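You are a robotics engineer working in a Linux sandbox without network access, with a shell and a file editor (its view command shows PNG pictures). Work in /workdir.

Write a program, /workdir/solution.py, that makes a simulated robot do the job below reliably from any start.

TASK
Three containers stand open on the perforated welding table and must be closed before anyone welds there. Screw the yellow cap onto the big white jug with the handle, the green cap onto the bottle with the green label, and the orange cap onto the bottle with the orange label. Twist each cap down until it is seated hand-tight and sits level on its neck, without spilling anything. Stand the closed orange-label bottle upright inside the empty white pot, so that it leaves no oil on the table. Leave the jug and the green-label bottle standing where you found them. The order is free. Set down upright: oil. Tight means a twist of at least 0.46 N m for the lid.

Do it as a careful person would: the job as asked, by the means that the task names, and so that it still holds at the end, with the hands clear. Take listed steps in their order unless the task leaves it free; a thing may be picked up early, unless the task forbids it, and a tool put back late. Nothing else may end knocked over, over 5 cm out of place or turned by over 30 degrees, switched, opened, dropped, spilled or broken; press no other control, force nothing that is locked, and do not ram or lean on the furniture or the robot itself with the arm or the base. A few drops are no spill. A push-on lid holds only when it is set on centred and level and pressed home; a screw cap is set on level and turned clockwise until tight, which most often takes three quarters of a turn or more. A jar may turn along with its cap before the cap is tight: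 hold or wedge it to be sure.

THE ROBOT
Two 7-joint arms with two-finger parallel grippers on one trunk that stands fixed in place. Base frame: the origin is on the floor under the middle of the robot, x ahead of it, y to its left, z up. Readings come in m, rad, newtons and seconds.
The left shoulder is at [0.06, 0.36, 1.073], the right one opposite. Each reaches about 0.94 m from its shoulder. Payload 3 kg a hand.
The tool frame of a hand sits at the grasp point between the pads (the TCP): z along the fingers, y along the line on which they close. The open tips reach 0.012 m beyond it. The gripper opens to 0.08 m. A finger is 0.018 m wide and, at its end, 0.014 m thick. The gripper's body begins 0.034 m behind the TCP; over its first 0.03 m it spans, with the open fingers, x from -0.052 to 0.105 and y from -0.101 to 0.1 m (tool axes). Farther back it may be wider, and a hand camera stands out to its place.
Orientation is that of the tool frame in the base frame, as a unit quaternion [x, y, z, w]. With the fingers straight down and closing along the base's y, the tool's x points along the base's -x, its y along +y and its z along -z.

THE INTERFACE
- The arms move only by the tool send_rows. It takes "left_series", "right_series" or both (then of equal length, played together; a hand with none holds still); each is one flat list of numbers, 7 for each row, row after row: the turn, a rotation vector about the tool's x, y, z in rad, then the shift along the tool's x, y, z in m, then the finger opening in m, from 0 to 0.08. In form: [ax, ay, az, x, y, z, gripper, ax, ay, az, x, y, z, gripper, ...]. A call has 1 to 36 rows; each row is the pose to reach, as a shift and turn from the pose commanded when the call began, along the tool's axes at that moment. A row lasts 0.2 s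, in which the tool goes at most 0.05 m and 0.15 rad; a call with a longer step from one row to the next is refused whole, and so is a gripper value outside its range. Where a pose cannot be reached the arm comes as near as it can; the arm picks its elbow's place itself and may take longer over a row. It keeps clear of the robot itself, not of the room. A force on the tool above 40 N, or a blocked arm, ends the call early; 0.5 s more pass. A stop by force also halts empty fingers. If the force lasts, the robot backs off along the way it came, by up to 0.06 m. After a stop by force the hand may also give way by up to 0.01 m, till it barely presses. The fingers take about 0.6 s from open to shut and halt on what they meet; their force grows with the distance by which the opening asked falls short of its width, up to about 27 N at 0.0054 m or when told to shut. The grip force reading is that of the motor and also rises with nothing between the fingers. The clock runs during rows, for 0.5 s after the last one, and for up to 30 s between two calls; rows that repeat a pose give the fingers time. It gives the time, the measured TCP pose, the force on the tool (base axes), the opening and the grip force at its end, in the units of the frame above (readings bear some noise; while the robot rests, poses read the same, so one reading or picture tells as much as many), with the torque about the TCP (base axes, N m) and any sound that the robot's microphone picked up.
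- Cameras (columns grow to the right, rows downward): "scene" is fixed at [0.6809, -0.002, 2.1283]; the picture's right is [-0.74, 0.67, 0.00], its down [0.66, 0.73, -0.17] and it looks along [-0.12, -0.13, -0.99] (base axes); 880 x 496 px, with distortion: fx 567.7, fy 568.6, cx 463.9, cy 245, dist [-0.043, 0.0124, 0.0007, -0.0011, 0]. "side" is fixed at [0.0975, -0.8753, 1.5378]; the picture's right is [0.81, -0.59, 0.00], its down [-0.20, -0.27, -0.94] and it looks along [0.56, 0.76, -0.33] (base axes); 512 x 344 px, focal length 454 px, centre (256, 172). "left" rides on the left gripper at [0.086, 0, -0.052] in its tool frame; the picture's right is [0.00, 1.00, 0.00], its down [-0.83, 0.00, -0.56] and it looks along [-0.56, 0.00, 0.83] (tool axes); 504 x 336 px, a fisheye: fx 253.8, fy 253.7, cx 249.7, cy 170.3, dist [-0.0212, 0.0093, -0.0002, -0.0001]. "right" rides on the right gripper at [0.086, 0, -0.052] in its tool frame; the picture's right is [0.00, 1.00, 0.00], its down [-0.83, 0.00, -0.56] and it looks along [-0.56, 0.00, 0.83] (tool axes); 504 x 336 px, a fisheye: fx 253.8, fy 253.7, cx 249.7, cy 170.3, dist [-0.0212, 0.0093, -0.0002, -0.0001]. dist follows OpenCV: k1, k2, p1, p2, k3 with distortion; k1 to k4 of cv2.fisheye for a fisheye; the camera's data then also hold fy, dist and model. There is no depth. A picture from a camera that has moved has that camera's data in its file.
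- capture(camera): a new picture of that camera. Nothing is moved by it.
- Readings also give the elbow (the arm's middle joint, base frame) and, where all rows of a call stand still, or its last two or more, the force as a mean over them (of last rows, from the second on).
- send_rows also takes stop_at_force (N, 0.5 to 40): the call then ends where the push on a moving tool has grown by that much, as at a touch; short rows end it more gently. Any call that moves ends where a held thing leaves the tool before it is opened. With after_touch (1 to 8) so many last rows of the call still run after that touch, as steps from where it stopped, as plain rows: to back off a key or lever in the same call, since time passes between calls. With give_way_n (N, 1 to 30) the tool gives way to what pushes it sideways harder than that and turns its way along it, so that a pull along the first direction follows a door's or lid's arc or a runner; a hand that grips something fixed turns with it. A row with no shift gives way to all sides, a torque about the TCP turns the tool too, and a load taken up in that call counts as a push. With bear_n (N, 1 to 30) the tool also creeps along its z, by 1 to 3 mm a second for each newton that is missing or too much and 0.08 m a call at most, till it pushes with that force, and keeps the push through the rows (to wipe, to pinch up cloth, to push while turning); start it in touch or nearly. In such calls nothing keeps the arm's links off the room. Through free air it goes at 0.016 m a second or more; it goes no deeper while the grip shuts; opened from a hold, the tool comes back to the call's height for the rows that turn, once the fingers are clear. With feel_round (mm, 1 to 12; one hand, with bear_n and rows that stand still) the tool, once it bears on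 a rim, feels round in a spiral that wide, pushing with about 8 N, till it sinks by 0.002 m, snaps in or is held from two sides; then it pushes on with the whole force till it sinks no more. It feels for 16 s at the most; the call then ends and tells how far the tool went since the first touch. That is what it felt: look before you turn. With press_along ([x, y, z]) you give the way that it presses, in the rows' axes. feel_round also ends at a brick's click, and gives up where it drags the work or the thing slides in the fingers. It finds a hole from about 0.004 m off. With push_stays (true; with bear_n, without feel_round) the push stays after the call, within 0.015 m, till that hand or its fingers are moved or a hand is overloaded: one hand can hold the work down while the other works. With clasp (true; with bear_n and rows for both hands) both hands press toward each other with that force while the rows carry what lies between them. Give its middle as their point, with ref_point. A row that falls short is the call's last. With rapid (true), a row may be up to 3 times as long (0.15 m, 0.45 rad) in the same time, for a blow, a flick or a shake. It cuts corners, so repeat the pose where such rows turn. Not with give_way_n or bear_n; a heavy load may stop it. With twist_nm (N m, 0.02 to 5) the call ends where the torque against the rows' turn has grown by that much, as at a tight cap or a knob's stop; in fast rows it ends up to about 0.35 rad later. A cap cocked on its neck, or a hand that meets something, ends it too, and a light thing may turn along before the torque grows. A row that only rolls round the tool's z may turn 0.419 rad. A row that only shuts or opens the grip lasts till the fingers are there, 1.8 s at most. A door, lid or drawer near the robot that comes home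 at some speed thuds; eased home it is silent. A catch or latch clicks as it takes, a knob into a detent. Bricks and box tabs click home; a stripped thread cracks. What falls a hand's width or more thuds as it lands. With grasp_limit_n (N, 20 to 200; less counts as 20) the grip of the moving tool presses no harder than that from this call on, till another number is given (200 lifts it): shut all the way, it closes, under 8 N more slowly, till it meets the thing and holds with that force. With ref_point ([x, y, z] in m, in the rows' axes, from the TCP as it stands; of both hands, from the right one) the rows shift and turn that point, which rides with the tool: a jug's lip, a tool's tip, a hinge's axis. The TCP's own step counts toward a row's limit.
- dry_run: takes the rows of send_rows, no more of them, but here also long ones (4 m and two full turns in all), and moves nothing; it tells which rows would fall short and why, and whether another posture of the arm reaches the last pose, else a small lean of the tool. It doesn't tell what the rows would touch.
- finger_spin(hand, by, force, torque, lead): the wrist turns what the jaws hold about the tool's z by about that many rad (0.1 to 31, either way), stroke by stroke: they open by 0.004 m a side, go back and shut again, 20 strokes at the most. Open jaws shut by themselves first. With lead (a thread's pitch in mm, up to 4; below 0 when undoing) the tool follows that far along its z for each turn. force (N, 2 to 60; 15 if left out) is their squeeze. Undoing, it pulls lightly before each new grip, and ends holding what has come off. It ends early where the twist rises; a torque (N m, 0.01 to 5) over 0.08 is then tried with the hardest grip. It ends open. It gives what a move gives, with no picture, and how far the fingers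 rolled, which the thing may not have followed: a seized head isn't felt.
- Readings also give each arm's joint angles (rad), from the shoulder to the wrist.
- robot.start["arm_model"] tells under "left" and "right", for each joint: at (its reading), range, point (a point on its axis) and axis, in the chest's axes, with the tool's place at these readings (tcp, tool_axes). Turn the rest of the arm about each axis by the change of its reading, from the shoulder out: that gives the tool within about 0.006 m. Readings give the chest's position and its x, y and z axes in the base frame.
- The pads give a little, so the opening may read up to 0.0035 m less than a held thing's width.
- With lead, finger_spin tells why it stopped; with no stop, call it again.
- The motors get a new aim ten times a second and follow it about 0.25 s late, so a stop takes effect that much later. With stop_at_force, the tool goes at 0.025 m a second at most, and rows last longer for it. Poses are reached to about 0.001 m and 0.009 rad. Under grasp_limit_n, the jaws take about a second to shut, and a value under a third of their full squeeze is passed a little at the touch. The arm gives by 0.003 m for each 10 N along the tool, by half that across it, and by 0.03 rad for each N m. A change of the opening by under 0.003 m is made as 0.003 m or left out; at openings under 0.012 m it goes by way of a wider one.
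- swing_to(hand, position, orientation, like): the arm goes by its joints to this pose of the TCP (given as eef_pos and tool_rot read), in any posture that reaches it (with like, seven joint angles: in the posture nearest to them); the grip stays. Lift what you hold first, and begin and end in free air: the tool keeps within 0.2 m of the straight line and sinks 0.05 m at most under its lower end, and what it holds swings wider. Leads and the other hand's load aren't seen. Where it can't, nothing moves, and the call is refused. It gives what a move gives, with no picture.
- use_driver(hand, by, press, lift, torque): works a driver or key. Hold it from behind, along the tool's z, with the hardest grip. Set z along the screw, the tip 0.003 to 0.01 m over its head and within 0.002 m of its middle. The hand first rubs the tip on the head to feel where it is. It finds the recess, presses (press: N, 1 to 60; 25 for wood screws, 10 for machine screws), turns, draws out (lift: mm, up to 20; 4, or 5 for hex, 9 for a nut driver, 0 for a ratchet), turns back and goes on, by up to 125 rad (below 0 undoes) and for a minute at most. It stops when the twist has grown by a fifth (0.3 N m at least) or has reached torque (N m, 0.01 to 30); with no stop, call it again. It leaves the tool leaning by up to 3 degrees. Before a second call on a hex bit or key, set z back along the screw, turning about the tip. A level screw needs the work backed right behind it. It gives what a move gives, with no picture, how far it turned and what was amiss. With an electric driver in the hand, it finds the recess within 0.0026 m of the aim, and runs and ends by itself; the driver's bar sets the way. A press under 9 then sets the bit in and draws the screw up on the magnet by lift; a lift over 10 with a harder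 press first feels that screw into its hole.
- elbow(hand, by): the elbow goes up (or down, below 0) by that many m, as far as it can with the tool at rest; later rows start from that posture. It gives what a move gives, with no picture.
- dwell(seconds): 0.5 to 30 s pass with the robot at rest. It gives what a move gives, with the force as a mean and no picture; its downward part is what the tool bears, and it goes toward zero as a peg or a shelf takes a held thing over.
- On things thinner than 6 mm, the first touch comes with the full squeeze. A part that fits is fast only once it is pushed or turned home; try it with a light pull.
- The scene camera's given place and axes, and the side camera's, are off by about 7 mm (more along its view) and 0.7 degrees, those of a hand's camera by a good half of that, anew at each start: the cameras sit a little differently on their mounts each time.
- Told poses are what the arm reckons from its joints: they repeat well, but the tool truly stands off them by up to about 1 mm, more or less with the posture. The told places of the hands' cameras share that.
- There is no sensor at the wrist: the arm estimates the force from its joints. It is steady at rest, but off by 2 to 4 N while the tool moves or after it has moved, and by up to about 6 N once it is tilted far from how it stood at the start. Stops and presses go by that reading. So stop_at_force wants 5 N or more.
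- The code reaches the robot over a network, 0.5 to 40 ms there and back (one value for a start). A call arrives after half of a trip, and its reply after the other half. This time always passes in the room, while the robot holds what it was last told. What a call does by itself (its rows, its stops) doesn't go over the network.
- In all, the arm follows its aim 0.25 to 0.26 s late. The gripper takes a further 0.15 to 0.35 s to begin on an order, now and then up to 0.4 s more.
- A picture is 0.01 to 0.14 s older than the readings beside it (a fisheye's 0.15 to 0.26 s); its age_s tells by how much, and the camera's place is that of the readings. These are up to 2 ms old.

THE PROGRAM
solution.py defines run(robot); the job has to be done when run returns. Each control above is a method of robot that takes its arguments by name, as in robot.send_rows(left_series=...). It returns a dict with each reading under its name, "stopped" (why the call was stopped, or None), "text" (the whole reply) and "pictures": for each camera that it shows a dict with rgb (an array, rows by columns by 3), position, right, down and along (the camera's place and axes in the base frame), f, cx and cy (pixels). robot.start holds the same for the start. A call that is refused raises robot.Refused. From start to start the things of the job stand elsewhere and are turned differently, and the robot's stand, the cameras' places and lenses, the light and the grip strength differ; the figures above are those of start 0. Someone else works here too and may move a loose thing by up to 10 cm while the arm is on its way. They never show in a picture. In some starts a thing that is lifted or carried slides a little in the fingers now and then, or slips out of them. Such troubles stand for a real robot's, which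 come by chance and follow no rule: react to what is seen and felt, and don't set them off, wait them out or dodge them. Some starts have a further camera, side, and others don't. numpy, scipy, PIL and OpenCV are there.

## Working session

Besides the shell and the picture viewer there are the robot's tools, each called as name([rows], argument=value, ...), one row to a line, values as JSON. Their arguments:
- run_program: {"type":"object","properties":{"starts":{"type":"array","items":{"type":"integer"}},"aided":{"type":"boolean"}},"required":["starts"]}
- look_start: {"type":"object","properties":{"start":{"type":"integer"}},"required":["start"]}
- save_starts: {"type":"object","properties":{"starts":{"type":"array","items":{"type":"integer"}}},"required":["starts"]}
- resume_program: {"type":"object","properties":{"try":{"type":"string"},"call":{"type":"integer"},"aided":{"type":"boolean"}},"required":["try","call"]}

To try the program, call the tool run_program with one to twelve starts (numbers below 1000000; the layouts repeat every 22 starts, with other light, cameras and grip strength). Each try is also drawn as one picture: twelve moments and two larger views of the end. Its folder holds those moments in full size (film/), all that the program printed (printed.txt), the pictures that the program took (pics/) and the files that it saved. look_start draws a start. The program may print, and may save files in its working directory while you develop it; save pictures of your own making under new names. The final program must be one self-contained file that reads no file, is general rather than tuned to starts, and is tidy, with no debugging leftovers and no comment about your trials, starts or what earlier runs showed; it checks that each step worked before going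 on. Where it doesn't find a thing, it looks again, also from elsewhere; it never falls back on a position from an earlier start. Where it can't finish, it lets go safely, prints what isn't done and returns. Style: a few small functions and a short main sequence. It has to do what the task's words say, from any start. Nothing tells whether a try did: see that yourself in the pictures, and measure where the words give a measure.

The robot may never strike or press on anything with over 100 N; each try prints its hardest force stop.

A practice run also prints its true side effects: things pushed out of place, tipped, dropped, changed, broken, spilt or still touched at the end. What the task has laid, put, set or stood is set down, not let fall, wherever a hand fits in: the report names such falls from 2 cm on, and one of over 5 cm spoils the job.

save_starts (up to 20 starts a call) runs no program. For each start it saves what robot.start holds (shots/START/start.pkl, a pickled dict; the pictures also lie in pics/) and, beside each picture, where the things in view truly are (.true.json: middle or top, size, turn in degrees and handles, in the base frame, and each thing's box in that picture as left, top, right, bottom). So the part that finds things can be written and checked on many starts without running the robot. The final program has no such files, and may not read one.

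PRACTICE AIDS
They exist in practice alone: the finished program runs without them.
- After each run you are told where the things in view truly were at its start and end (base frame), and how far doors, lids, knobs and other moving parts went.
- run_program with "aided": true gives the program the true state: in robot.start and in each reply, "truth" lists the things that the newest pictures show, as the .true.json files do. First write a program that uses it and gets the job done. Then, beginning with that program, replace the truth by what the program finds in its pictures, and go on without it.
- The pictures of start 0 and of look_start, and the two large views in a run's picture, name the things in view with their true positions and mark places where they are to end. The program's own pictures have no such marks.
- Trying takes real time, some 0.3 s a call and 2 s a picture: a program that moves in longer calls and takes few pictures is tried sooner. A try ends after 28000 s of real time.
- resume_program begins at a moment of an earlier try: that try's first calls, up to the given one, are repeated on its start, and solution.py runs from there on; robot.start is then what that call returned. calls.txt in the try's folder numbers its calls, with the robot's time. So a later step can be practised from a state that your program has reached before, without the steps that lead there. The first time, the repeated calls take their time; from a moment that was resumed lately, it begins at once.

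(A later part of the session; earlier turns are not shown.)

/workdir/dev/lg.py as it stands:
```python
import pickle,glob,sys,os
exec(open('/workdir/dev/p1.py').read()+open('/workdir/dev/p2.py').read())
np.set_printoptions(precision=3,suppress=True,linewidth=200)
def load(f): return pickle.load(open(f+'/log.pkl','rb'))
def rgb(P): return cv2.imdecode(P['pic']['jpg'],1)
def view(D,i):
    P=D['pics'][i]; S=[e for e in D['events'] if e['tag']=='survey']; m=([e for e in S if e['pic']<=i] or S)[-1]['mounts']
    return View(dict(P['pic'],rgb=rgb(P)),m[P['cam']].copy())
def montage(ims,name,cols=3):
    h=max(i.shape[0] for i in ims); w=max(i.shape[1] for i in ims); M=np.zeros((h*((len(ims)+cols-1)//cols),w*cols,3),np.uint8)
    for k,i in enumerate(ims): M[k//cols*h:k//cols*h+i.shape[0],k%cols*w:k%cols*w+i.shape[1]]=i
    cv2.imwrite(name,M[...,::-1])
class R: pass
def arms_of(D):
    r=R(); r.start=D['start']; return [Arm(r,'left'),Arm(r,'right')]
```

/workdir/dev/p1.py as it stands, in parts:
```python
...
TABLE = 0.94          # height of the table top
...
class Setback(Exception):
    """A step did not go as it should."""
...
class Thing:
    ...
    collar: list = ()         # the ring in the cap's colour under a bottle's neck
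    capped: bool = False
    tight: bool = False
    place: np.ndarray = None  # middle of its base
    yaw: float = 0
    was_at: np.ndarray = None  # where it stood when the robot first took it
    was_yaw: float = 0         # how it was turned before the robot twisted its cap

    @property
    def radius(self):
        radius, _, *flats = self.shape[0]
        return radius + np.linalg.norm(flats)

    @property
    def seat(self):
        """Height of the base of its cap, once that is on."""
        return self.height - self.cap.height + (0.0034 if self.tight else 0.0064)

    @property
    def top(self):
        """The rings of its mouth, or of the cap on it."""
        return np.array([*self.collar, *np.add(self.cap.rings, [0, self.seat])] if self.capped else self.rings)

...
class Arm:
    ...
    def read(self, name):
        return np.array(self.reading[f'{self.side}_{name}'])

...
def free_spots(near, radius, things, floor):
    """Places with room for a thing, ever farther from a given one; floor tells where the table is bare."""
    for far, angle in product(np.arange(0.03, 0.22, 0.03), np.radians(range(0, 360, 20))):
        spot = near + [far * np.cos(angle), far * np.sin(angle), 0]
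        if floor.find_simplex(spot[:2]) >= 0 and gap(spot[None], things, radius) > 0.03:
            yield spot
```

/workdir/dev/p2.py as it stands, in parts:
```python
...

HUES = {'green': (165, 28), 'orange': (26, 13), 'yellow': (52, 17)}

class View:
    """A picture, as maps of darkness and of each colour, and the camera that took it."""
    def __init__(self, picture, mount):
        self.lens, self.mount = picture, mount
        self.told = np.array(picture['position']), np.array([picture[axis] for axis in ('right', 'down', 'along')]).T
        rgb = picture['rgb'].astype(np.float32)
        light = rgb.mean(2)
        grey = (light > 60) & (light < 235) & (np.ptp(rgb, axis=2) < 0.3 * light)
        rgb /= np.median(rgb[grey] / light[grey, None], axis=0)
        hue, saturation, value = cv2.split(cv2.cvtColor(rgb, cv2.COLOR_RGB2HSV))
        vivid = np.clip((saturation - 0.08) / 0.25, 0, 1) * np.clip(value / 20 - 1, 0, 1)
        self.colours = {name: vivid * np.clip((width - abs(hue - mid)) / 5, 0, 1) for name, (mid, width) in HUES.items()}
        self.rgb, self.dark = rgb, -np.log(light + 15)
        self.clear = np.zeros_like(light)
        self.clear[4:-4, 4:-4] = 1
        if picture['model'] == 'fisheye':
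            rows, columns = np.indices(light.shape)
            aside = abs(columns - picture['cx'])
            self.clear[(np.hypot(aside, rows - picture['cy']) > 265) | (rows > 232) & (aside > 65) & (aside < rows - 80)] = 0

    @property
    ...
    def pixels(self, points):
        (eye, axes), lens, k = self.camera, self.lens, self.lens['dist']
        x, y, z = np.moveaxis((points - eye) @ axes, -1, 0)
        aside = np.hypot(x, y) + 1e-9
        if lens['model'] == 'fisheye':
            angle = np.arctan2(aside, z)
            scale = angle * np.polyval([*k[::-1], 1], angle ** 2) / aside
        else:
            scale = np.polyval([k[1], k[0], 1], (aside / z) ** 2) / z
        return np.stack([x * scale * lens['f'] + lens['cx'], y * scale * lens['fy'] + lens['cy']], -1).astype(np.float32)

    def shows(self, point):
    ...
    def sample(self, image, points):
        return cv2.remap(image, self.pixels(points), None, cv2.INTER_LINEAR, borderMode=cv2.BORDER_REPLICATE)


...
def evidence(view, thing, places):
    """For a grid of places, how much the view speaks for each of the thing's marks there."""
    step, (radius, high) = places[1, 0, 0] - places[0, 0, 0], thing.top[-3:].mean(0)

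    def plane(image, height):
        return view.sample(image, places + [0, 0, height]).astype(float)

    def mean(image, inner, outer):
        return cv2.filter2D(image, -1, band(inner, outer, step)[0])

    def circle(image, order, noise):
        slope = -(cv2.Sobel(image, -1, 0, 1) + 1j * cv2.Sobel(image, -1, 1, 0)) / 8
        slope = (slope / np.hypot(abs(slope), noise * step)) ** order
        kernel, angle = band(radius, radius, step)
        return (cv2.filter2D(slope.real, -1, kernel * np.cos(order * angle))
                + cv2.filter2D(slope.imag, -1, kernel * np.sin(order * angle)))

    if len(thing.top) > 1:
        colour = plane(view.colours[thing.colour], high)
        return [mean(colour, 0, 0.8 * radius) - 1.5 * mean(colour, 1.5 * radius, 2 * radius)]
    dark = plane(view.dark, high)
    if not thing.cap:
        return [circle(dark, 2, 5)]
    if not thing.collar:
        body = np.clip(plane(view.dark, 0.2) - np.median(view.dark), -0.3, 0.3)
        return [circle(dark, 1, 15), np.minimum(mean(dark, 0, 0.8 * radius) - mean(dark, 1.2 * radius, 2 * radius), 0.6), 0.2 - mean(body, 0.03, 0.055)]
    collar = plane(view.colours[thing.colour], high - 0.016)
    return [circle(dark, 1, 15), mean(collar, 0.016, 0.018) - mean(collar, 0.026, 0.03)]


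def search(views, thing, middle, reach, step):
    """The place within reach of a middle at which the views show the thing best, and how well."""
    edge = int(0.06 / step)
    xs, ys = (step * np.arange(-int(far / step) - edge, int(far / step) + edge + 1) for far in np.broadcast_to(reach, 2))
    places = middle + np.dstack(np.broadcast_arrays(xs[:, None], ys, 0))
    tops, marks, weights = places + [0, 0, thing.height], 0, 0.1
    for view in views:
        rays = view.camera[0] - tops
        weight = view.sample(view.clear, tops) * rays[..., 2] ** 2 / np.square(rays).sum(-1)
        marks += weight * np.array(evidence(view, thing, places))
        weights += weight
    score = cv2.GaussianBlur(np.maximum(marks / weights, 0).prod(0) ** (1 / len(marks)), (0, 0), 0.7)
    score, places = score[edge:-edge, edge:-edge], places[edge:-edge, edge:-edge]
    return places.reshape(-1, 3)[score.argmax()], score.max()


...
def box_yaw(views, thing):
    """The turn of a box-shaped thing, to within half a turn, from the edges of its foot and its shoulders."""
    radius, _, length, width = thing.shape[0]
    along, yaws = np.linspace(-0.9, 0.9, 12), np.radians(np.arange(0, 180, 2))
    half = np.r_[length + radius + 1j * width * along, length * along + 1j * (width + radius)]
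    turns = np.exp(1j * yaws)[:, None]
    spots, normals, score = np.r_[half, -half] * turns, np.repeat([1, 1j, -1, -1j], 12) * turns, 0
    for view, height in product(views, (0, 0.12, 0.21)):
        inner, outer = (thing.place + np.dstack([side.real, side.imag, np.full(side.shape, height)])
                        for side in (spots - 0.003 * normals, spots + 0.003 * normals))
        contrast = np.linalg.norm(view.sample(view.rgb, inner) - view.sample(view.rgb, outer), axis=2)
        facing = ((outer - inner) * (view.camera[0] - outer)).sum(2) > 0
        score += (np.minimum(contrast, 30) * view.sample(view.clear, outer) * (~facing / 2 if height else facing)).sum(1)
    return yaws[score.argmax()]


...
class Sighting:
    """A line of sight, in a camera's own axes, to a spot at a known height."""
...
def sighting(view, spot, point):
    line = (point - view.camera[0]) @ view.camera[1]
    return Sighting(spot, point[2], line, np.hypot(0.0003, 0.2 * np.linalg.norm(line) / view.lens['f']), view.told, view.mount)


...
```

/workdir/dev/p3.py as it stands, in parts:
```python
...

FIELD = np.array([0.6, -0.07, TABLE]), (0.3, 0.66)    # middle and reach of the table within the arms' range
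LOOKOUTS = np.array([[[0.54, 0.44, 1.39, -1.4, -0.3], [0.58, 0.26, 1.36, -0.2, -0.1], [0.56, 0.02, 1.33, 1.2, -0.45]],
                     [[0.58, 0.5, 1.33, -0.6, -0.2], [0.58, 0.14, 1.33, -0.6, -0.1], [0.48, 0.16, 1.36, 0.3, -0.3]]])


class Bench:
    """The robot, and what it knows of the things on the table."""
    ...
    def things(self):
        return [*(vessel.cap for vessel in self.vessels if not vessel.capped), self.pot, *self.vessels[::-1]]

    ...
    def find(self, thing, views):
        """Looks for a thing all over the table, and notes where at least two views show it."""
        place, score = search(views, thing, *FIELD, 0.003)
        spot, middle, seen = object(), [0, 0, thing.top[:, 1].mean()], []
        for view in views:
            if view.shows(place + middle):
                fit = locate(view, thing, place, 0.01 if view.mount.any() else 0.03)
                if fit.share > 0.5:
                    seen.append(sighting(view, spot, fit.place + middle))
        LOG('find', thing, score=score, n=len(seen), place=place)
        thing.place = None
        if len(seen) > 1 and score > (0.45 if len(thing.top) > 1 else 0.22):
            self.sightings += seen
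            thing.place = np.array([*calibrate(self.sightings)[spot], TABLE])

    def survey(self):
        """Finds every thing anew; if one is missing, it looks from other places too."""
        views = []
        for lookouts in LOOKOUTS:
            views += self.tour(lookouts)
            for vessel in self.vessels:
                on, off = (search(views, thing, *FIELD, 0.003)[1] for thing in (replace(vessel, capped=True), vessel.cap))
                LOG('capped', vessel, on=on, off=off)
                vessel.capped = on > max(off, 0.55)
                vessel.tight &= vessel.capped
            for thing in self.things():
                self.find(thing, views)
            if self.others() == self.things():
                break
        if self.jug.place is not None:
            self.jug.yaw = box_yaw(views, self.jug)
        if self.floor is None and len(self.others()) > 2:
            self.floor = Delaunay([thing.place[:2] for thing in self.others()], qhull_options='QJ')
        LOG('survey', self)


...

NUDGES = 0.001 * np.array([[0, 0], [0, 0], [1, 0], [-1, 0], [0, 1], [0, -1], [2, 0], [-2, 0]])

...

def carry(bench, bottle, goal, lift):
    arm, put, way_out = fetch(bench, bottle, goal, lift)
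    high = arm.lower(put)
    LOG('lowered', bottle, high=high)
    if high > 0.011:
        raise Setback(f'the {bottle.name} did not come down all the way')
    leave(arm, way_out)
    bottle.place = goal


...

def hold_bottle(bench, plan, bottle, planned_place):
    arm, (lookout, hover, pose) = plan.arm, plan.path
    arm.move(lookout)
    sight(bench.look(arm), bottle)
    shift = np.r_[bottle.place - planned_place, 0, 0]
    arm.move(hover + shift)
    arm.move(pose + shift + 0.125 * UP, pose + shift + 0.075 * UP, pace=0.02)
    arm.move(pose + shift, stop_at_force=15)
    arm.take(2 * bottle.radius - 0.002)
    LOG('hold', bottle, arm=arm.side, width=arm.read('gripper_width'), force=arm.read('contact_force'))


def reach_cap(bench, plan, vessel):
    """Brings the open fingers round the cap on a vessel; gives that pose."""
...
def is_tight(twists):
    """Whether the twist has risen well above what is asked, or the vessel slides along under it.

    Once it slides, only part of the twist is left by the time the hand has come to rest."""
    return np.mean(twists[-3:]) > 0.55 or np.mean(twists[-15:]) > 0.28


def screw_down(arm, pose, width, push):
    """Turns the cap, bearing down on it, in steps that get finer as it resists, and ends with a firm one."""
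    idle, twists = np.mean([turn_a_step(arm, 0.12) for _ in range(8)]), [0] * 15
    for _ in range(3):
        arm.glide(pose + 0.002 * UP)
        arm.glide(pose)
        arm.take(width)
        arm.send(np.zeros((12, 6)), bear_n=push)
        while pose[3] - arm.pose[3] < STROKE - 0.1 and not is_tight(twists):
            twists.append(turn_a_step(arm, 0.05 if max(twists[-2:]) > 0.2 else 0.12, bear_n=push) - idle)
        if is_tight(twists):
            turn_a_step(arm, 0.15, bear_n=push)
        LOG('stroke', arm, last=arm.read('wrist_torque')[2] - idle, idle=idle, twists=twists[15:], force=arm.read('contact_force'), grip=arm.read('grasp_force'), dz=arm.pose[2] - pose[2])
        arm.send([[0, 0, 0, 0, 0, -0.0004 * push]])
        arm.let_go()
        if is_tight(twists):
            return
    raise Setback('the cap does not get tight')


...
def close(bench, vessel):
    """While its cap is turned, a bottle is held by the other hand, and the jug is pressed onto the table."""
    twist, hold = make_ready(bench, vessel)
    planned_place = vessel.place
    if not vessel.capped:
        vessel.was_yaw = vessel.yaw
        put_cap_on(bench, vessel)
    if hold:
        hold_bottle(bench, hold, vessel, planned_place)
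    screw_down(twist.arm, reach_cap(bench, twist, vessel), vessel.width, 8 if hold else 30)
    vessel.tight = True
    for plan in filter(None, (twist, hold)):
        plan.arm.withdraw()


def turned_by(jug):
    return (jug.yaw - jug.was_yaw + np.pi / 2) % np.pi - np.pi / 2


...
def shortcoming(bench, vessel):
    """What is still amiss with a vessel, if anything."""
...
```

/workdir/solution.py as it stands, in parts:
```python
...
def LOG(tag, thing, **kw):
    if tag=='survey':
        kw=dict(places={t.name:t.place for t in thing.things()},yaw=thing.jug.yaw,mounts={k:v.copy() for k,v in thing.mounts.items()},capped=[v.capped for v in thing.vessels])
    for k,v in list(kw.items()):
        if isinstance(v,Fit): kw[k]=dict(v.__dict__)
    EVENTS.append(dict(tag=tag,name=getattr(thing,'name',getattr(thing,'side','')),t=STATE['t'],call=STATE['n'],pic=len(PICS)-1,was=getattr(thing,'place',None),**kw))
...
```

```bash
cd /workdir/dev; python3 - <<'E'
p=open('p3.py').read()
def rep(a,b):
    global p
    assert p.count(a)==1,a
    p=p.replace(a,b)
rep("vessel.capped = on > max(off, 0.55)","vessel.capped = on > max(off, LEAST_COLOUR)")
rep("score > (0.45 if len(thing.top) > 1 else 0.22)","score > (LEAST_COLOUR if thing.coloured else LEAST_RIM)")
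rep("""FIELD = np.array([0.6, -0.07, TABLE]), (0.3, 0.66)    # middle and reach of the table within the arms' range
LOOKOUTS = np.array([[[0.54, 0.44, 1.39, -1.4, -0.3], [0.58, 0.26, 1.36, -0.2, -0.1], [0.56, 0.02, 1.33, 1.2, -0.45]],
                     [[0.58, 0.5, 1.33, -0.6, -0.2], [0.58, 0.14, 1.33, -0.6, -0.1], [0.48, 0.16, 1.36, 0.3, -0.3]]])
""","""FIELD = np.array([0.6, -0.07, TABLE]), (0.3, 0.66)    # middle and reach of the table within the arms' range
LEAST_COLOUR, LEAST_RIM = 0.45, 0.22                  # scores from which a cap, or a bare rim, counts as seen
# Two rounds of poses from which the left hand's camera looks over the table; the right hand mirrors them.
LOOKOUTS = np.array([[[0.54, 0.44, 1.39, -1.4, -0.3], [0.58, 0.26, 1.36, -0.2, -0.1], [0.56, 0.02, 1.33, 1.2, -0.45]],
                     [[0.58, 0.5, 1.33, -0.6, -0.2], [0.58, 0.14, 1.33, -0.6, -0.1], [0.48, 0.16, 1.36, 0.3, -0.3]]])
""")
rep("""                on, off = (search(views, thing, *FIELD, 0.003)[1] for thing in (replace(vessel, capped=True), vessel.cap))
""","""                on = search(views, replace(vessel, capped=True), *FIELD, 0.003)[1]
                off = search(views, vessel.cap, *FIELD, 0.003)[1]
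""")
rep('''    """Turns the cap, bearing down on it, in steps that get finer as it resists, and ends with a firm one."""''',
    '''    """Turns the cap, bearing down on it, in steps that get finer as it resists, and ends with a firm one.

    Gives the hardest twist that was felt."""''')
rep("""        if is_tight(twists):
            return
    raise Setback('the cap does not get tight')""","""        if is_tight(twists):
            return max(twists)
    raise Setback('the cap does not get tight')""")
rep("""    screw_down(twist.arm, reach_cap(bench, twist, vessel), vessel.width, 8 if hold else 30)
    vessel.tight = True
""","""    torque = screw_down(twist.arm, reach_cap(bench, twist, vessel), vessel.width, 8 if hold else 30)
    vessel.tight = True
    print(f'The {vessel.name} is closed with {torque:.2f} N m.')
""")
rep('''def carry(bench, bottle, goal, lift):
''','''def carry(bench, bottle, goal, lift):
    """Carries a bottle upright, that high over the table, and sets it down at a goal."""
''')
rep('''def hold_bottle(bench, plan, bottle, planned_place):
''','''def hold_bottle(bench, plan, bottle, planned_place):
    """Takes a bottle round its body, so that it cannot turn along with its cap."""
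''')
rep('''def turned_by(jug):
''','''def turned_by(jug):
    """How far the jug has turned since its cap was put on."""
''')
open('p3.py','w').write(p)

p=open('p2.py').read()
assert p.count("if len(thing.top) > 1:")==2
p=p.replace("if len(thing.top) > 1:","if thing.coloured:")
rep("""            self.clear[(np.hypot(aside, rows - picture['cy']) > 265) | (rows > 232) & (aside > 65) & (aside < rows - 80)] = 0
""","""            self.clear[np.hypot(aside, rows - picture['cy']) > 265] = 0
            self.clear[(rows > 232) & (aside > 65) & (aside < rows - 80)] = 0    # the hand's own fingers
""")
rep("""        return [circle(dark, 1, 15), np.minimum(mean(dark, 0, 0.8 * radius) - mean(dark, 1.2 * radius, 2 * radius), 0.6), 0.2 - mean(body, 0.03, 0.055)]
""","""        mouth = mean(dark, 0, 0.8 * radius) - mean(dark, 1.2 * radius, 2 * radius)
        return [circle(dark, 1, 15), np.minimum(mouth, 0.6), 0.2 - mean(body, 0.03, 0.055)]
""")
rep("""    return Sighting(spot, point[2], line, np.hypot(0.0003, 0.2 * np.linalg.norm(line) / view.lens['f']), view.told, view.mount)
""","""    noise = np.hypot(0.0003, 0.2 * np.linalg.norm(line) / view.lens['f'])
    return Sighting(spot, point[2], line, noise, view.told, view.mount)
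""")
rep("""        self.colours = {name: vivid * np.clip((width - abs(hue - mid)) / 5, 0, 1) for name, (mid, width) in HUES.items()}
""","""        self.colours = {name: vivid * np.clip((width - abs(hue - mid)) / 5, 0, 1)
                        for name, (mid, width) in HUES.items()}
""")
rep("HUES = {'green': (165, 28), 'orange': (26, 13), 'yellow': (52, 17)}","HUES = {'green': (165, 28), 'orange': (26, 13), 'yellow': (52, 17)}    # middle and half width, in degrees")
open('p2.py','w').write(p)

p=open('p1.py').read()
rep('''    @property
    def width(self):''','''    @property
    def coloured(self):
        """Whether its top is a cap, rather than a bare rim."""
        return len(self.top) > 1

    @property
    def width(self):''')
rep("        if floor.find_simplex(spot[:2]) >= 0 and","        if floor and floor.find_simplex(spot[:2]) >= 0 and")
open('p1.py','w').write(p)
p=open('p3.py').read()
rep('''NUDGES = 0.001 * np.array([[0, 0], [0, 0], [1, 0], [-1, 0], [0, 1], [0, -1], [2, 0], [-2, 0]])''',
    '''NUDGES = 0.001 * np.array([[0, 0], [0, 0], [1, 0], [-1, 0], [0, 1], [0, -1], [2, 0], [-2, 0]])    # aims at a neck''')
open('p3.py','w').write(p)
E
cat > fin.sh <<'E'
cd /workdir/dev; cat p1.py p2.py p3.py | grep -v '^ *LOG(' > ../solution.py; python3 -m py_compile ../solution.py && wc -l ../solution.py; grep -n 'LOG\|truth\|open(' ../solution.py; awk 'length>120{print FILENAME": "FNR": "length}' ../solution.py
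E
sh fin.sh; python3 -m pyflakes ../solution.py 2>&1 | head; sed -n '/the bench$/,$p' ../solution.py
```

```text
1009 ../solution.py
../solution.py: 441: 121
../solution.py: 494: 121
../solution.py: 597: 121
python3.13: No module named pyflakes
# ---------------------------------------------------------------- the bench

FIELD = np.array([0.6, -0.07, TABLE]), (0.3, 0.66)    # middle and reach of the table within the arms' range
LEAST_COLOUR, LEAST_RIM = 0.45, 0.22                  # scores from which a cap, or a bare rim, counts as seen
# Two rounds of poses from which the left hand's camera looks over the table; the right hand mirrors them.
LOOKOUTS = np.array([[[0.54, 0.44, 1.39, -1.4, -0.3], [0.58, 0.26, 1.36, -0.2, -0.1], [0.56, 0.02, 1.33, 1.2, -0.45]],
                     [[0.58, 0.5, 1.33, -0.6, -0.2], [0.58, 0.14, 1.33, -0.6, -0.1], [0.48, 0.16, 1.36, 0.3, -0.3]]])


class Bench:
    """The robot, and what it knows of the things on the table."""

    def __init__(self, robot):
        self.robot, self.arms = robot, [Arm(robot, 'left'), Arm(robot, 'right')]
        self.jug, self.oil, self.coolant, self.pot = job_things()
        self.vessels = [self.jug, self.oil, self.coolant]
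        self.mounts = {camera: np.zeros(6) for camera in ('scene', 'left', 'right')}
        self.sightings, self.floor = [], None

    def things(self):
        return [*(vessel.cap for vessel in self.vessels if not vessel.capped), self.pot, *self.vessels[::-1]]

    def others(self, *some):
        return [thing for thing in self.things() if thing not in some and thing.place is not None]

    def look(self, arm=None):
        camera = arm.side if arm else 'scene'
        if arm:
            arm.settle()
        return View(self.robot.capture(camera=camera)['pictures'][camera], self.mounts[camera])

    def tour(self, lookouts):
        views = [self.look()]
        for arm in self.arms:
            views.append(self.look(arm))
            for pose in lookouts * [1, arm.sign, 1, arm.sign, 1]:
                arm.move(pose)
                views.append(self.look(arm))
            arm.go_home()
        return views

    def find(self, thing, views):
        """Looks for a thing all over the table, and notes where at least two views show it."""
        place, score = search(views, thing, *FIELD, 0.003)
        spot, middle, seen = object(), [0, 0, thing.top[:, 1].mean()], []
        for view in views:
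            if view.shows(place + middle):
                fit = locate(view, thing, place, 0.01 if view.mount.any() else 0.03)
                if fit.share > 0.5:
                    seen.append(sighting(view, spot, fit.place + middle))
        thing.place = None
        if len(seen) > 1 and score > (LEAST_COLOUR if thing.coloured else LEAST_RIM):
            self.sightings += seen
            thing.place = np.array([*calibrate(self.sightings)[spot], TABLE])

    def survey(self):
        """Finds every thing anew; if one is missing, it looks from other places too."""
        views = []
        for lookouts in LOOKOUTS:
            views += self.tour(lookouts)
            for vessel in self.vessels:
                on = search(views, replace(vessel, capped=True), *FIELD, 0.003)[1]
                off = search(views, vessel.cap, *FIELD, 0.003)[1]
                vessel.capped = on > max(off, LEAST_COLOUR)
                vessel.tight &= vessel.capped
            for thing in self.things():
                self.find(thing, views)
            if self.others() == self.things():
                break
        if self.jug.place is not None:
            self.jug.yaw = box_yaw(views, self.jug)
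        if self.floor is None and len(self.others()) > 2:
            self.floor = Delaunay([thing.place[:2] for thing in self.others()], qhull_options='QJ')


def sight(view, thing):
    """Measures a thing from close by; tells how a pose must shift to follow it."""
    fit = locate(view, thing, thing.place, 0.02)
    shift, thing.place = fit.place - thing.place, fit.place
    if fit.share < 0.46 or np.linalg.norm(shift) > 0.013:
        raise Setback(f'the {thing.name} is not where it was')
    return np.r_[shift, 0, 0]


# ---------------------------------------------------------------- steps

NUDGES = 0.001 * np.array([[0, 0], [0, 0], [1, 0], [-1, 0], [0, 1], [0, -1], [2, 0], [-2, 0]])    # aims at a neck


def turn_over(bench, giver, cap):
    """Passes a cap that was taken upside down to the other hand, which lays it down the right way up."""
    giver.move(*giver.trail[-2::-1], giver.home)
    taker = bench.arms[giver.sign > 0]
    plan = plan_put(taker, cap, bench.others(cap), bench.floor)
    if not plan:
        raise Setback(f'there is no room to turn the {cap.name} over')
    (gate, hover, put), quarter = plan.path, taker.sign * np.pi / 2
    facing = np.array([0.5, 0.0855 * taker.sign, 1.36, quarter, -np.pi / 2])
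    roll, reach = np.linspace(0, [[0, 0, quarter, 0, 0, 0], [0, 0, 0, 0, 0, 0.07]], 6, axis=1)[:, 1:]
    giver.move(np.array([0.5, 0, 1.36, -quarter, giver.taken_at[4] - np.pi / 2]))
    taker.opening = cap.width + 0.02
    taker.move(facing)
    taker.send(roll)
    try:
        taker.send(reach, stop_at_force=12)
        taker.take(cap.width)
        giver.let_go()
        giver.trail, taker.taken_at = [], put
        taker.trail = [gate, hover, put, hover, gate, taker.home, facing]
    finally:
        taker.send(-reach)
        taker.send(-roll, facing[3])
    giver.withdraw()
    taker.withdraw()


def fetch(bench, thing, goal, lift):
    """Takes a thing from above and brings it over a goal. Gives the arm, and the poses there and away."""
    plan = plan_carry(bench.arms, thing, goal, lift, bench.others(thing))
    if not plan:
        raise Setback(f'there is no free way to carry the {thing.name}')
    arm, (gate, hover, take, up, via, over, put, away, leave) = plan.arm, plan.path
    arm.opening = thing.width + 0.02
    arm.move(gate, hover)
    view = bench.look(arm)
    shift = sight(view, thing)
    arm.move(take + shift + CLEAR * UP)
    arm.move(take + shift, stop_at_force=12)
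    arm.take(thing.width)
    arm.taken_at = arm.trail[-1] = arm.pose
    if thing.was_at is None:
        thing.was_at = thing.place
    if not thing.cap and is_upturned(view, thing):
        turn_over(bench, arm, thing)
        raise Setback(f'the {thing.name} had to be turned over first')
    arm.move(up + shift, via, over)
    return arm, put - CLEAR * UP, [leave, away]


def leave(arm, way_out):
    """Lets go of a thing that stands, and goes home."""
    if not arm.holds():
        raise Setback(f'something slipped out of the {arm.side} hand')
    arm.let_go()
    arm.trail = [*way_out, arm.pose + CLEAR * UP]
    arm.withdraw()


def carry(bench, bottle, goal, lift):
    """Carries a bottle upright, that high over the table, and sets it down at a goal."""
    arm, put, way_out = fetch(bench, bottle, goal, lift)
    high = arm.lower(put)
    if high > 0.011:
        raise Setback(f'the {bottle.name} did not come down all the way')
    leave(arm, way_out)
    bottle.place = goal


def seating_pose(view, arm, cap, goal):
    """The pose that brings the cap level to a goal, however it has slid between the fingers."""
    turn, middle = attitude(arm.pose), [0, 0, cap.top[:, 1].mean()]
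    carried = (turn * attitude(arm.taken_at).inv()).apply(cap.place + middle - arm.taken_at[:3])
    hinge = turn.apply([0, 1, 0])
    fit = trace(view, cap, arm.pose[:3] + carried - middle, hinge)
    if fit.share < 0.35:
        raise Setback(f'the {cap.name} sits badly in the fingers')
    offset = Rotation.from_rotvec(-fit.tilt * hinge).apply(arm.pose[:3] - fit.place - middle)
    return np.r_[goal + middle + offset, arm.pose[3], arm.pose[4] + fit.tilt]


def put_cap_on(bench, vessel):
    """Sets the cap on the neck; where it meets the rim, it is lifted and aimed anew."""
    seat = [0, 0, vessel.seat]
    arm, _, way_out = fetch(bench, vessel.cap, vessel.place + seat, HOVER)
    over = arm.trail[-1]
    for nudge in NUDGES:
        view = bench.look(arm)
        sight(view, vessel)
        aside = Rotation.from_euler('z', arm.pose[3]).apply([*nudge, 0])
        pose = seating_pose(view, arm, vessel.cap, vessel.place + seat + aside)
        arm.move(pose + CLEAR * UP, pose + (vessel.height - vessel.seat + 0.004) * UP)
        high = arm.lower(pose)
        if abs(high) < 0.003:
            leave(arm, way_out)
            vessel.capped = True
            return
        arm.move(pose + CLEAR * UP, over)
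    raise Setback(f'the {vessel.cap.name} does not go onto the neck')


def hold_bottle(bench, plan, bottle, planned_place):
    """Takes a bottle round its body, so that it cannot turn along with its cap."""
    arm, (lookout, hover, pose) = plan.arm, plan.path
    arm.move(lookout)
    sight(bench.look(arm), bottle)
    shift = np.r_[bottle.place - planned_place, 0, 0]
    arm.move(hover + shift)
    arm.move(pose + shift + 0.125 * UP, pose + shift + 0.075 * UP, pace=0.02)
    arm.move(pose + shift, stop_at_force=15)
    arm.take(2 * bottle.radius - 0.002)


def reach_cap(bench, plan, vessel):
    """Brings the open fingers round the cap on a vessel; gives that pose."""
    arm, (gate, hover, pose, _) = plan.arm, plan.path
    arm.opening = vessel.width + 0.016
    arm.move(gate, hover)
    sight(bench.look(arm), vessel)
    pose = np.r_[vessel.place + [0, 0, vessel.seat + vessel.cap.grip - 0.002], pose[3:]]
    arm.move(pose + CLEAR * UP)
    arm.move(pose, stop_at_force=12)
    return pose


def turn_a_step(arm, step, **options):
    """Turns the hand clockwise; tells the torque on it."""
    if arm.send([[0, 0, step, 0, 0, 0]], **options):
        raise Setback(f'the {arm.side} hand was stopped while it turned')
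    return arm.read('wrist_torque')[2]


def is_tight(twists):
    """Whether the twist has risen well above what is asked, or the vessel slides along under it.

    Once it slides, only part of the twist is left by the time the hand has come to rest."""
    return np.mean(twists[-3:]) > 0.55 or np.mean(twists[-15:]) > 0.28


def screw_down(arm, pose, width, push):
    """Turns the cap, bearing down on it, in steps that get finer as it resists, and ends with a firm one.

    Gives the hardest twist that was felt."""
    idle, twists = np.mean([turn_a_step(arm, 0.12) for _ in range(8)]), [0] * 15
    for _ in range(3):
        arm.glide(pose + 0.002 * UP)
        arm.glide(pose)
        arm.take(width)
        arm.send(np.zeros((12, 6)), bear_n=push)
        while pose[3] - arm.pose[3] < STROKE - 0.1 and not is_tight(twists):
            twists.append(turn_a_step(arm, 0.05 if max(twists[-2:]) > 0.2 else 0.12, bear_n=push) - idle)
        if is_tight(twists):
            turn_a_step(arm, 0.15, bear_n=push)
        arm.send([[0, 0, 0, 0, 0, -0.0004 * push]])
        arm.let_go()
        if is_tight(twists):
            return max(twists)
    raise Setback('the cap does not get tight')


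def plan_at(bench, vessel, place):
    """The plans for closing a vessel at a place, if its cap can be brought there."""
    others, seat = bench.others(vessel, vessel.cap), place + [0, 0, vessel.seat]
    if vessel.capped or plan_carry(bench.arms, vessel.cap, seat, HOVER, [replace(vessel, place=place), *others]):
        return plan_closing(bench.arms, vessel, place, others)
    return None


def make_ready(bench, vessel):
    """Gives the plans for closing a vessel; an open bottle that stands awkwardly is shifted first."""
    others, plans = bench.others(vessel), plan_at(bench, vessel, vessel.place)
    if plans:
        return plans
    if vessel.collar and not vessel.capped:
        for spot in free_spots(vessel.place, vessel.radius, others, bench.floor):
            plans = plan_at(bench, vessel, spot)
            if plans and plan_carry(bench.arms, vessel, spot, 0.012, others):
                carry(bench, vessel, spot, 0.012)
                return plans
    raise Setback(f'there is no free way to close the {vessel.name}')


def close(bench, vessel):
    """While its cap is turned, a bottle is held by the other hand, and the jug is pressed onto the table."""
    twist, hold = make_ready(bench, vessel)
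    planned_place = vessel.place
    if not vessel.capped:
        vessel.was_yaw = vessel.yaw
        put_cap_on(bench, vessel)
    if hold:
        hold_bottle(bench, hold, vessel, planned_place)
    torque = screw_down(twist.arm, reach_cap(bench, twist, vessel), vessel.width, 8 if hold else 30)
    vessel.tight = True
    print(f'The {vessel.name} is closed with {torque:.2f} N m.')
    for plan in filter(None, (twist, hold)):
        plan.arm.withdraw()


def turned_by(jug):
    """How far the jug has turned since its cap was put on."""
    return (jug.yaw - jug.was_yaw + np.pi / 2) % np.pi - np.pi / 2


def turn_back(bench, jug):
    """Undoes the turn that the jug made along with its cap."""
    plans = plan_closing(bench.arms, jug, jug.place, bench.others(jug))
    if not plans:
        raise Setback('the jug is out of reach')
    arm, pose = plans[0].arm, reach_cap(bench, plans[0], jug)
    arm.move(pose - [0, 0, 0, STROKE / 2, 0])
    arm.take(jug.width)
    arm.glide(arm.pose - [0, 0, 0, turned_by(jug), 0])
    arm.withdraw()


def shortcoming(bench, vessel):
    """What is still amiss with a vessel, if anything."""
    if vessel.place is None:
        return 'was not found'
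    if not vessel.tight:
        return 'is not tightly closed'
    if vessel is bench.oil and (bench.pot.place is None or np.linalg.norm(vessel.place - bench.pot.place) > 0.025):
        return 'is not in the pot'
    if vessel is bench.coolant and vessel.was_at is not None and np.linalg.norm(vessel.place - vessel.was_at) > 0.015:
        return 'is not back in its place'
    if vessel is bench.jug and abs(turned_by(vessel)) > 0.33:
        return 'is turned'
    return None


def require(*things):
    for thing in things:
        if thing.place is None:
            raise Setback(f'the {thing.name} was not found')


def work_on(bench, vessel):
    """Does what is left to do with a vessel."""
    require(vessel, vessel if vessel.capped else vessel.cap)
    if not vessel.tight:
        close(bench, vessel)
    if shortcoming(bench, vessel):
        if vessel is bench.jug:
            turn_back(bench, vessel)
        elif vessel is bench.coolant:
            carry(bench, vessel, vessel.was_at, 0.012)
        else:
            require(bench.pot)
            carry(bench, vessel, bench.pot.place + [0, 0, 0.004], 0.095)


def retreat(bench):
    """Takes both hands back, the upper one first; tells whether they got home."""
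    for arm in sorted(bench.arms, key=lambda arm: -arm.pose[2]):
        with suppress(Setback, bench.robot.Refused):
            arm.withdraw()
    return all(np.linalg.norm(arm.pose - arm.home) < 0.05 for arm in bench.arms)


def run(robot):
    bench = Bench(robot)
    tries = dict.fromkeys(bench.vessels, 0)
    for _ in range(16):
        if not retreat(bench):
            break
        try:
            bench.survey()
            pending = [vessel for vessel in bench.vessels if shortcoming(bench, vessel) and tries[vessel] < 5]
            if not pending:
                break
            vessel = min(pending, key=tries.get)
            tries[vessel] += 1
            work_on(bench, vessel)
        except (Setback, robot.Refused) as setback:
            print('Setback:', setback)
    retreat(bench)
    for vessel in bench.vessels:
        if shortcoming(bench, vessel):
            print(f'Not done: the {vessel.name} {shortcoming(bench, vessel)}.')
```

```bash
cd /workdir/dev; sed -n '441p;494p;597p' ../solution.py; python3 - <<'E'
def edit(f,*pairs):
    p=open(f).read()
    for a,b in pairs:
        assert p.count(a)==1,a
        p=p.replace(a,b)
    open(f,'w').write(p)
edit('p3.py',("put, away, leave) = plan.arm","put, away, out) = plan.arm"),("[leave, away]","[out, away]"))
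edit('p2.py',
("""        return np.stack([x * scale * lens['f'] + lens['cx'], y * scale * lens['fy'] + lens['cy']], -1).astype(np.float32)
""","""        columns, rows = x * scale * lens['f'] + lens['cx'], y * scale * lens['fy'] + lens['cy']
        return np.stack([columns, rows], -1).astype(np.float32)
"""),
("""    xs, ys = (step * np.arange(-int(far / step) - edge, int(far / step) + edge + 1) for far in np.broadcast_to(reach, 2))
""","""    counts = (int(far / step) + edge for far in np.broadcast_to(reach, 2))
    xs, ys = (step * np.arange(-count, count + 1) for count in counts)
"""),
("""        score += (np.minimum(contrast, 30) * view.sample(view.clear, outer) * (~facing / 2 if height else facing)).sum(1)
""","""        weight = view.sample(view.clear, outer) * (~facing / 2 if height else facing)
        score += (np.minimum(contrast, 30) * weight).sum(1)
"""))
E
sh fin.sh; cp ../solution.py final_v1.py
cat > a12.py <<'E'
from lg import *
src=open('/workdir/solution.py').read(); exec(src)
D=load('/workdir/runs/039_start138')
r=R(); r.start=D['start']; b=Bench(r)
S=[e for e in D['events'] if e['tag']=='survey']
for e in (S[0],S[3],S[5]):
    ps=D['pics'][e['pic']-8:e['pic']+1]
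    b.tour=lambda l:[View(dict(P['pic'],rgb=rgb(P)),b.mounts[P['cam']]) for P in ps]
    b.survey(); print([v.capped for v in b.vessels],{t.name[:8]:None if t.place is None else t.place[:2].round(3).tolist() for t in b.things()},np.degrees(b.jug.yaw),[shortcoming(b,v) for v in b.vessels])
E
OMP_NUM_THREADS=1 python3 a12.py
```

```text
        return np.stack([x * scale * lens['f'] + lens['cx'], y * scale * lens['fy'] + lens['cy']], -1).astype(np.float32)
    xs, ys = (step * np.arange(-int(far / step) - edge, int(far / step) + edge + 1) for far in np.broadcast_to(reach, 2))
        score += (np.minimum(contrast, 30) * view.sample(view.clear, outer) * (~facing / 2 if height else facing)).sum(1)
1012 ../solution.py
[np.False_, np.False_, np.False_] {'yellow c': [0.591, -0.239], 'orange c': [0.6, -0.119], 'green ca': [0.6, 0.001], 'pot': [0.591, 0.221], 'green-la': [0.761, 0.071], 'orange-l': [0.727, -0.091], 'jug': [0.623, -0.535]} 44.0 ['is not tightly closed', 'is not tightly closed', 'is not tightly closed']
[np.False_, np.True_, np.True_] {'yellow c': [0.591, -0.24], 'pot': [0.592, 0.22], 'green-la': [0.582, 0.081], 'orange-l': [0.59, 0.222], 'jug': [0.623, -0.535]} 42.0 ['is not tightly closed', 'is not tightly closed', 'is not tightly closed']
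[np.False_, np.True_, np.True_] {'yellow c': None, 'pot': [0.592, 0.22], 'green-la': [0.582, 0.081], 'orange-l': [0.591, 0.222], 'jug': [0.622, -0.535]} 42.0 ['is not tightly closed', 'is not tightly closed', 'is not tightly closed']
```

run_program(starts=[200,201,202,203,204,205,206,207,208,209,210,211])

```text
start 200: the program ran to its end; ended at 786 s after 699 calls; force stops 0; side effects: none; picture: runs/040_start200/film.png
truly, at the start (base frame, m): grease remover jug middle [0.604, -0.509, 1.074], turned -176.0 degrees; coolant concentrate bottle middle [0.648, -0.05, 1.039], turned 144.0 degrees; gear oil bottle middle [0.715, -0.214, 1.029], turned 180.0 degrees; drip pot top [0.622, 0.135, 0.944], turned 173.0 degrees
truly, at the end (base frame, m): grease remover jug middle [0.604, -0.508, 1.074], turned 179.0 degrees; coolant concentrate bottle middle [0.649, -0.048, 1.039], turned 136.0 degrees; gear oil bottle middle [0.618, 0.135, 1.033], turned 177.0 degrees; lid middle [0.604, -0.508, 1.2], turned -3.0 degrees; lid middle [0.618, 0.135, 1.118], turned 3.0 degrees
The jug is closed with 0.69 N m.
Setback: the right arm did not get through: stopped in row 2 (right hand): the held thing left the tool; the commanded pose is now the measured one
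The green-label bottle is closed with 0.73 N m.
Setback: the orange-label bottle did not come down all the way
The orange-label bottle is closed with 0.72 N m.

start 201: the program ran to its end; ended at 596 s after 495 calls; force stops 0; side effects: none; picture: runs/040_start201/film.png
truly, at the start (base frame, m): grease remover jug middle [0.551, -0.526, 1.074], turned -159.0 degrees; coolant concentrate bottle middle [0.715, 0.039, 1.039], turned -14.0 degrees; gear oil bottle middle [0.608, -0.081, 1.029], turned -165.0 degrees; drip pot top [0.495, 0.138, 0.944], turned 138.0 degrees; drip pot middle [0.495, 0.138, 0.975], turned 138.0 degrees; lid middle [0.5, 0.0, 0.948], turned -90.0 degrees
truly, at the end (base frame, m): grease remover jug middle [0.552, -0.525, 1.074], turned -168.0 degrees; coolant concentrate bottle middle [0.714, 0.038, 1.039], turned -14.0 degrees; gear oil bottle middle [0.495, 0.138, 1.033], turned -164.0 degrees; lid middle [0.552, -0.525, 1.2], turned -9.0 degrees; lid middle [0.495, 0.138, 1.118], turned 3.0 degrees
The jug is closed with 0.66 N m.
The orange-label bottle is closed with 0.61 N m.
The green-label bottle is closed with 0.72 N m.

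start 202: the program ran to its end; ended at 592 s after 492 calls; force stops 0; side effects: none; picture: runs/040_start202/film.png
truly, at the start (base frame, m): grease remover jug middle [0.552, -0.434, 1.074], turned -33.0 degrees; coolant concentrate bottle middle [0.693, 0.038, 1.039], turned 101.0 degrees; gear oil bottle middle [0.654, -0.135, 1.029], turned 179.0 degrees; drip pot top [0.536, 0.189, 0.944], turned -174.0 degrees
truly, at the end (base frame, m): grease remover jug middle [0.554, -0.433, 1.074], turned -36.0 degrees; coolant concentrate bottle middle [0.691, 0.04, 1.039], turned 101.0 degrees; gear oil bottle middle [0.534, 0.19, 1.033], turned -180.0 degrees; lid middle [0.554, -0.433, 1.201], turned -3.0 degrees; lid middle [0.534, 0.19, 1.118], turned 2.0 degrees
The jug is closed with 0.64 N m.
The orange-label bottle is closed with 0.73 N m.
The green-label bottle is closed with 0.64 N m.

start 203: the program ran to its end; ended at 624 s after 550 calls; force stops 0; side effects: none; picture: runs/040_start203/film.png
truly, at the start (base frame, m): grease remover jug middle [0.575, -0.492, 1.074], turned -125.0 degrees; coolant concentrate bottle middle [0.592, -0.013, 1.039], turned -157.0 degrees; gear oil bottle middle [0.715, 0.01, 1.029], turned -168.0 degrees; drip pot top [0.554, 0.264, 0.944], turned 104.0 degrees
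truly, at the end (base frame, m): grease remover jug middle [0.574, -0.49, 1.074], turned -129.0 degrees; coolant concentrate bottle middle [0.593, -0.012, 1.039], turned -157.0 degrees; gear oil bottle middle [0.555, 0.264, 1.033], turned -166.0 degrees; lid middle [0.574, -0.49, 1.2], turned -2.0 degrees; lid middle [0.555, 0.264, 1.118], turned 15.0 degrees
truly, parts that move: gas flow knob turns from 0 (shut) to 160 (open) degrees: 80 at the start, 80 to 80 on the way, 80 at the end
The jug is closed with 0.71 N m.
The orange-label bottle is closed with 0.69 N m.
The green-label bottle is closed with 0.65 N m.

start 204: the program ran to its end; ended at 654 s after 547 calls; force stops 0; side effects: none; picture: runs/040_start204/film.png
truly, at the start (base frame, m): grease remover jug middle [0.622, -0.535, 1.074], turned 44.0 degrees; coolant concentrate bottle middle [0.759, 0.069, 1.039], turned 60.0 degrees; gear oil bottle middle [0.727, -0.092, 1.029], turned 13.0 degrees; drip pot top [0.592, 0.219, 0.944], turned 174.0 degrees
truly, at the end (base frame, m): grease remover jug middle [0.621, -0.53, 1.074], turned 28.0 degrees; coolant concentrate bottle middle [0.755, 0.069, 1.039], turned 60.0 degrees; gear oil bottle middle [0.59, 0.22, 1.033], turned 14.0 degrees; lid middle [0.59, 0.22, 1.118], turned 4.0 degrees; lid middle [0.621, -0.53, 1.2], turned -16.0 degrees
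The jug is closed with 0.66 N m.
The orange-label bottle is closed with 0.71 N m.
The green-label bottle is closed with 0.66 N m.

start 205: the program ran to its end; ended at 592 s after 504 calls; force stops 0; side effects: none; picture: runs/040_start205/film.png
truly, at the start (base frame, m): grease remover jug middle [0.482, -0.512, 1.074], turned -99.0 degrees; coolant concentrate bottle middle [0.44, 0.082, 1.039], turned -1.0 degrees; gear oil bottle middle [0.619, -0.162, 1.029], turned -104.0 degrees; drip pot top [0.454, 0.23, 0.944], turned -18.0 degrees; lid middle [0.45, 0.0, 0.948], turned -90.0 degrees; drip pot middle [0.454, 0.23, 0.975], turned -18.0 degrees
truly, at the end (base frame, m): grease remover jug middle [0.481, -0.512, 1.074], turned -102.0 degrees; coolant concentrate bottle middle [0.441, 0.082, 1.039], turned -1.0 degrees; gear oil bottle middle [0.453, 0.231, 1.033], turned -106.0 degrees; lid middle [0.481, -0.512, 1.201], turned -1.0 degrees; lid middle [0.453, 0.231, 1.118], turned 5.0 degrees; lid middle [0.441, 0.082, 1.133], turned 0.0 degrees
The jug is closed with 0.69 N m.
The orange-label bottle is closed with 0.72 N m.
The green-label bottle is closed with 0.71 N m.

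start 206: the program ran to its end; ended at 641 s after 543 calls; force stops 0; side effects: none; picture: runs/040_start206/film.png
truly, at the start (base frame, m): grease remover jug middle [0.689, -0.389, 1.074], turned 92.0 degrees; coolant concentrate bottle middle [0.733, 0.168, 1.039], turned -34.0 degrees; gear oil bottle middle [0.662, -0.169, 1.029], turned -3.0 degrees; drip pot top [0.584, 0.372, 0.944], turned -99.0 degrees; lid middle [0.55, 0.1, 0.948], turned -90.0 degrees
truly, at the end (base frame, m): grease remover jug middle [0.688, -0.387, 1.074], turned 81.0 degrees; coolant concentrate bottle middle [0.732, 0.167, 1.039], turned -32.0 degrees; gear oil bottle middle [0.584, 0.374, 1.033], turned -1.0 degrees; lid middle [0.584, 0.374, 1.118], turned 7.0 degrees; lid middle [0.688, -0.387, 1.201], turned -5.0 degrees
truly, parts that move: gas flow knob turns from 0 (shut) to 160 (open) degrees: 80 at the start, 80 to 80 on the way, 80 at the end
The jug is closed with 0.60 N m.
The orange-label bottle is closed with 0.79 N m.
The green-label bottle is closed with 0.64 N m.

start 207: the program ran to its end; ended at 919 s after 760 calls; force stops 0; side effects: none; picture: runs/040_start207/film.png
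truly, at the start (base frame, m): grease remover jug middle [0.709, -0.525, 1.074], turned -14.0 degrees; coolant concentrate bottle middle [0.753, 0.046, 1.039], turned 52.0 degrees; gear oil bottle middle [0.818, -0.092, 1.029], turned 29.0 degrees; drip pot top [0.686, 0.352, 0.944], turned 139.0 degrees
truly, at the end (base frame, m): grease remover jug middle [0.708, -0.524, 1.074], turned -22.0 degrees; coolant concentrate bottle middle [0.752, 0.045, 1.039], turned 51.0 degrees; gear oil bottle middle [0.684, 0.352, 1.033], turned 31.0 degrees; drip pot top [0.686, 0.352, 0.944], turned 139.0 degrees; lid middle [0.684, 0.352, 1.117], turned 21.0 degrees; lid middle [0.708, -0.524, 1.2], turned -6.0 degrees
truly, parts that move: gas flow knob turns from 0 (shut) to 160 (open) degrees: 80 at the start, 80 to 80 on the way, 80 at the end
The jug is closed with 0.68 N m.
Setback: the right arm did not get through: stopped in row 6 (right hand): the held thing left the tool; the commanded pose is now the measured one
Setback: the left arm did not get through: stopped in row 4 (left hand): the held thing left the tool; the commanded pose is now the measured one
Setback: the left arm did not get through: stopped in row 2 (left hand): the arm was blocked (forearm on something outside); the commanded pose is now the measured one
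Setback: the left arm did not get through: stopped in row 6 (left hand): the held thing left the tool; the commanded pose is now the measured one
The orange-label bottle is closed with 0.72 N m.
The green-label bottle is closed with 0.68 N m.

start 208: the program ran to its end; ended at 707 s after 597 calls; force stops 0; side effects: none; picture: runs/040_start208/film.png
truly, at the start (base frame, m): grease remover jug middle [0.74, -0.508, 1.074], turned 105.0 degrees; coolant concentrate bottle middle [0.647, 0.233, 1.039], turned 167.0 degrees; gear oil bottle middle [0.811, 0.012, 1.029], turned -176.0 degrees; drip pot top [0.811, 0.217, 0.944], turned -89.0 degrees
truly, at the end (base frame, m): grease remover jug middle [0.739, -0.503, 1.074], turned 86.0 degrees; coolant concentrate bottle middle [0.647, 0.231, 1.039], turned 167.0 degrees; gear oil bottle middle [0.808, 0.218, 1.033], turned -178.0 degrees; lid middle [0.647, 0.231, 1.133], turned 0.0 degrees
The jug is closed with 0.66 N m.
Setback: the left arm did not get through: stopped in row 5 (left hand): the held thing left the tool; the commanded pose is now the measured one
The green-label bottle is closed with 0.64 N m.
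The orange-label bottle is closed with 0.61 N m.

start 209: the program ran to its end; ended at 644 s after 578 calls; force stops 0; side effects: none; picture: runs/040_start209/film.png
truly, at the start (base frame, m): grease remover jug middle [0.608, -0.332, 1.074], turned 32.0 degrees; coolant concentrate bottle middle [0.498, 0.28, 1.039], turned -106.0 degrees; gear oil bottle middle [0.683, 0.061, 1.029], turned 79.0 degrees; drip pot top [0.657, 0.336, 0.944], turned -143.0 degrees
truly, at the end (base frame, m): grease remover jug middle [0.607, -0.332, 1.074], turned 31.0 degrees; coolant concentrate bottle middle [0.497, 0.28, 1.039], turned -108.0 degrees; gear oil bottle middle [0.654, 0.339, 1.033], turned 80.0 degrees; drip pot top [0.657, 0.336, 0.944], turned -143.0 degrees; lid middle [0.497, 0.28, 1.133], turned -3.0 degrees; lid middle [0.607, -0.332, 1.2], turned 10.0 degrees; lid middle [0.654, 0.339, 1.118], turned 6.0 degrees
The jug is closed with 0.65 N m.
The orange-label bottle is closed with 0.62 N m.
The green-label bottle is closed with 0.64 N m.

start 210: the program ran to its end; ended at 636 s after 543 calls; force stops 0; side effects: none; picture: runs/040_start210/film.png
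truly, at the start (base frame, m): grease remover jug middle [0.656, -0.465, 1.074], turned -62.0 degrees; coolant concentrate bottle middle [0.796, 0.139, 1.039], turned -87.0 degrees; gear oil bottle middle [0.73, -0.094, 1.029], turned -62.0 degrees; drip pot top [0.603, 0.263, 0.944], turned -91.0 degrees
truly, at the end (base frame, m): grease remover jug middle [0.656, -0.467, 1.074], turned -64.0 degrees; coolant concentrate bottle middle [0.797, 0.138, 1.039], turned -90.0 degrees; gear oil bottle middle [0.6, 0.264, 1.033], turned -63.0 degrees; drip pot top [0.603, 0.263, 0.944], turned -91.0 degrees; lid middle [0.6, 0.264, 1.118], turned 6.0 degrees; lid middle [0.656, -0.467, 1.2], turned -2.0 degrees
The jug is closed with 0.61 N m.
The orange-label bottle is closed with 0.73 N m.
The green-label bottle is closed with 0.76 N m.

start 211: the program ran to its end; ended at 651 s after 567 calls; force stops 0; side effects: none; picture: runs/040_start211/film.png
truly, at the start (base frame, m): grease remover jug middle [0.497, -0.372, 1.074], turned -118.0 degrees; coolant concentrate bottle middle [0.714, 0.276, 1.039], turned -84.0 degrees; gear oil bottle middle [0.607, 0.064, 1.029], turned 130.0 degrees; drip pot top [0.52, 0.442, 0.944], turned 67.0 degrees; lid middle [0.49, -0.14, 0.951], turned -90.0 degrees; lid middle [0.5, -0.02, 0.948], turned -90.0 degrees
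truly, at the end (base frame, m): grease remover jug middle [0.493, -0.372, 1.074], turned -129.0 degrees; coolant concentrate bottle middle [0.713, 0.277, 1.039], turned -85.0 degrees; gear oil bottle middle [0.521, 0.444, 1.033], turned 121.0 degrees; drip pot top [0.52, 0.442, 0.944], turned 67.0 degrees; lid middle [0.493, -0.372, 1.201], turned -6.0 degrees; lid middle [0.521, 0.444, 1.118], turned -3.0 degrees; lid middle [0.713, 0.277, 1.134], turned 6.0 degrees
truly, parts that move: gas flow knob turns from 0 (shut) to 160 (open) degrees: 80 at the start, 80 to 80 on the way, 80 at the end
The jug is closed with 0.65 N m.
The orange-label bottle is closed with 0.73 N m.
The green-label bottle is closed with 0.61 N m.
```

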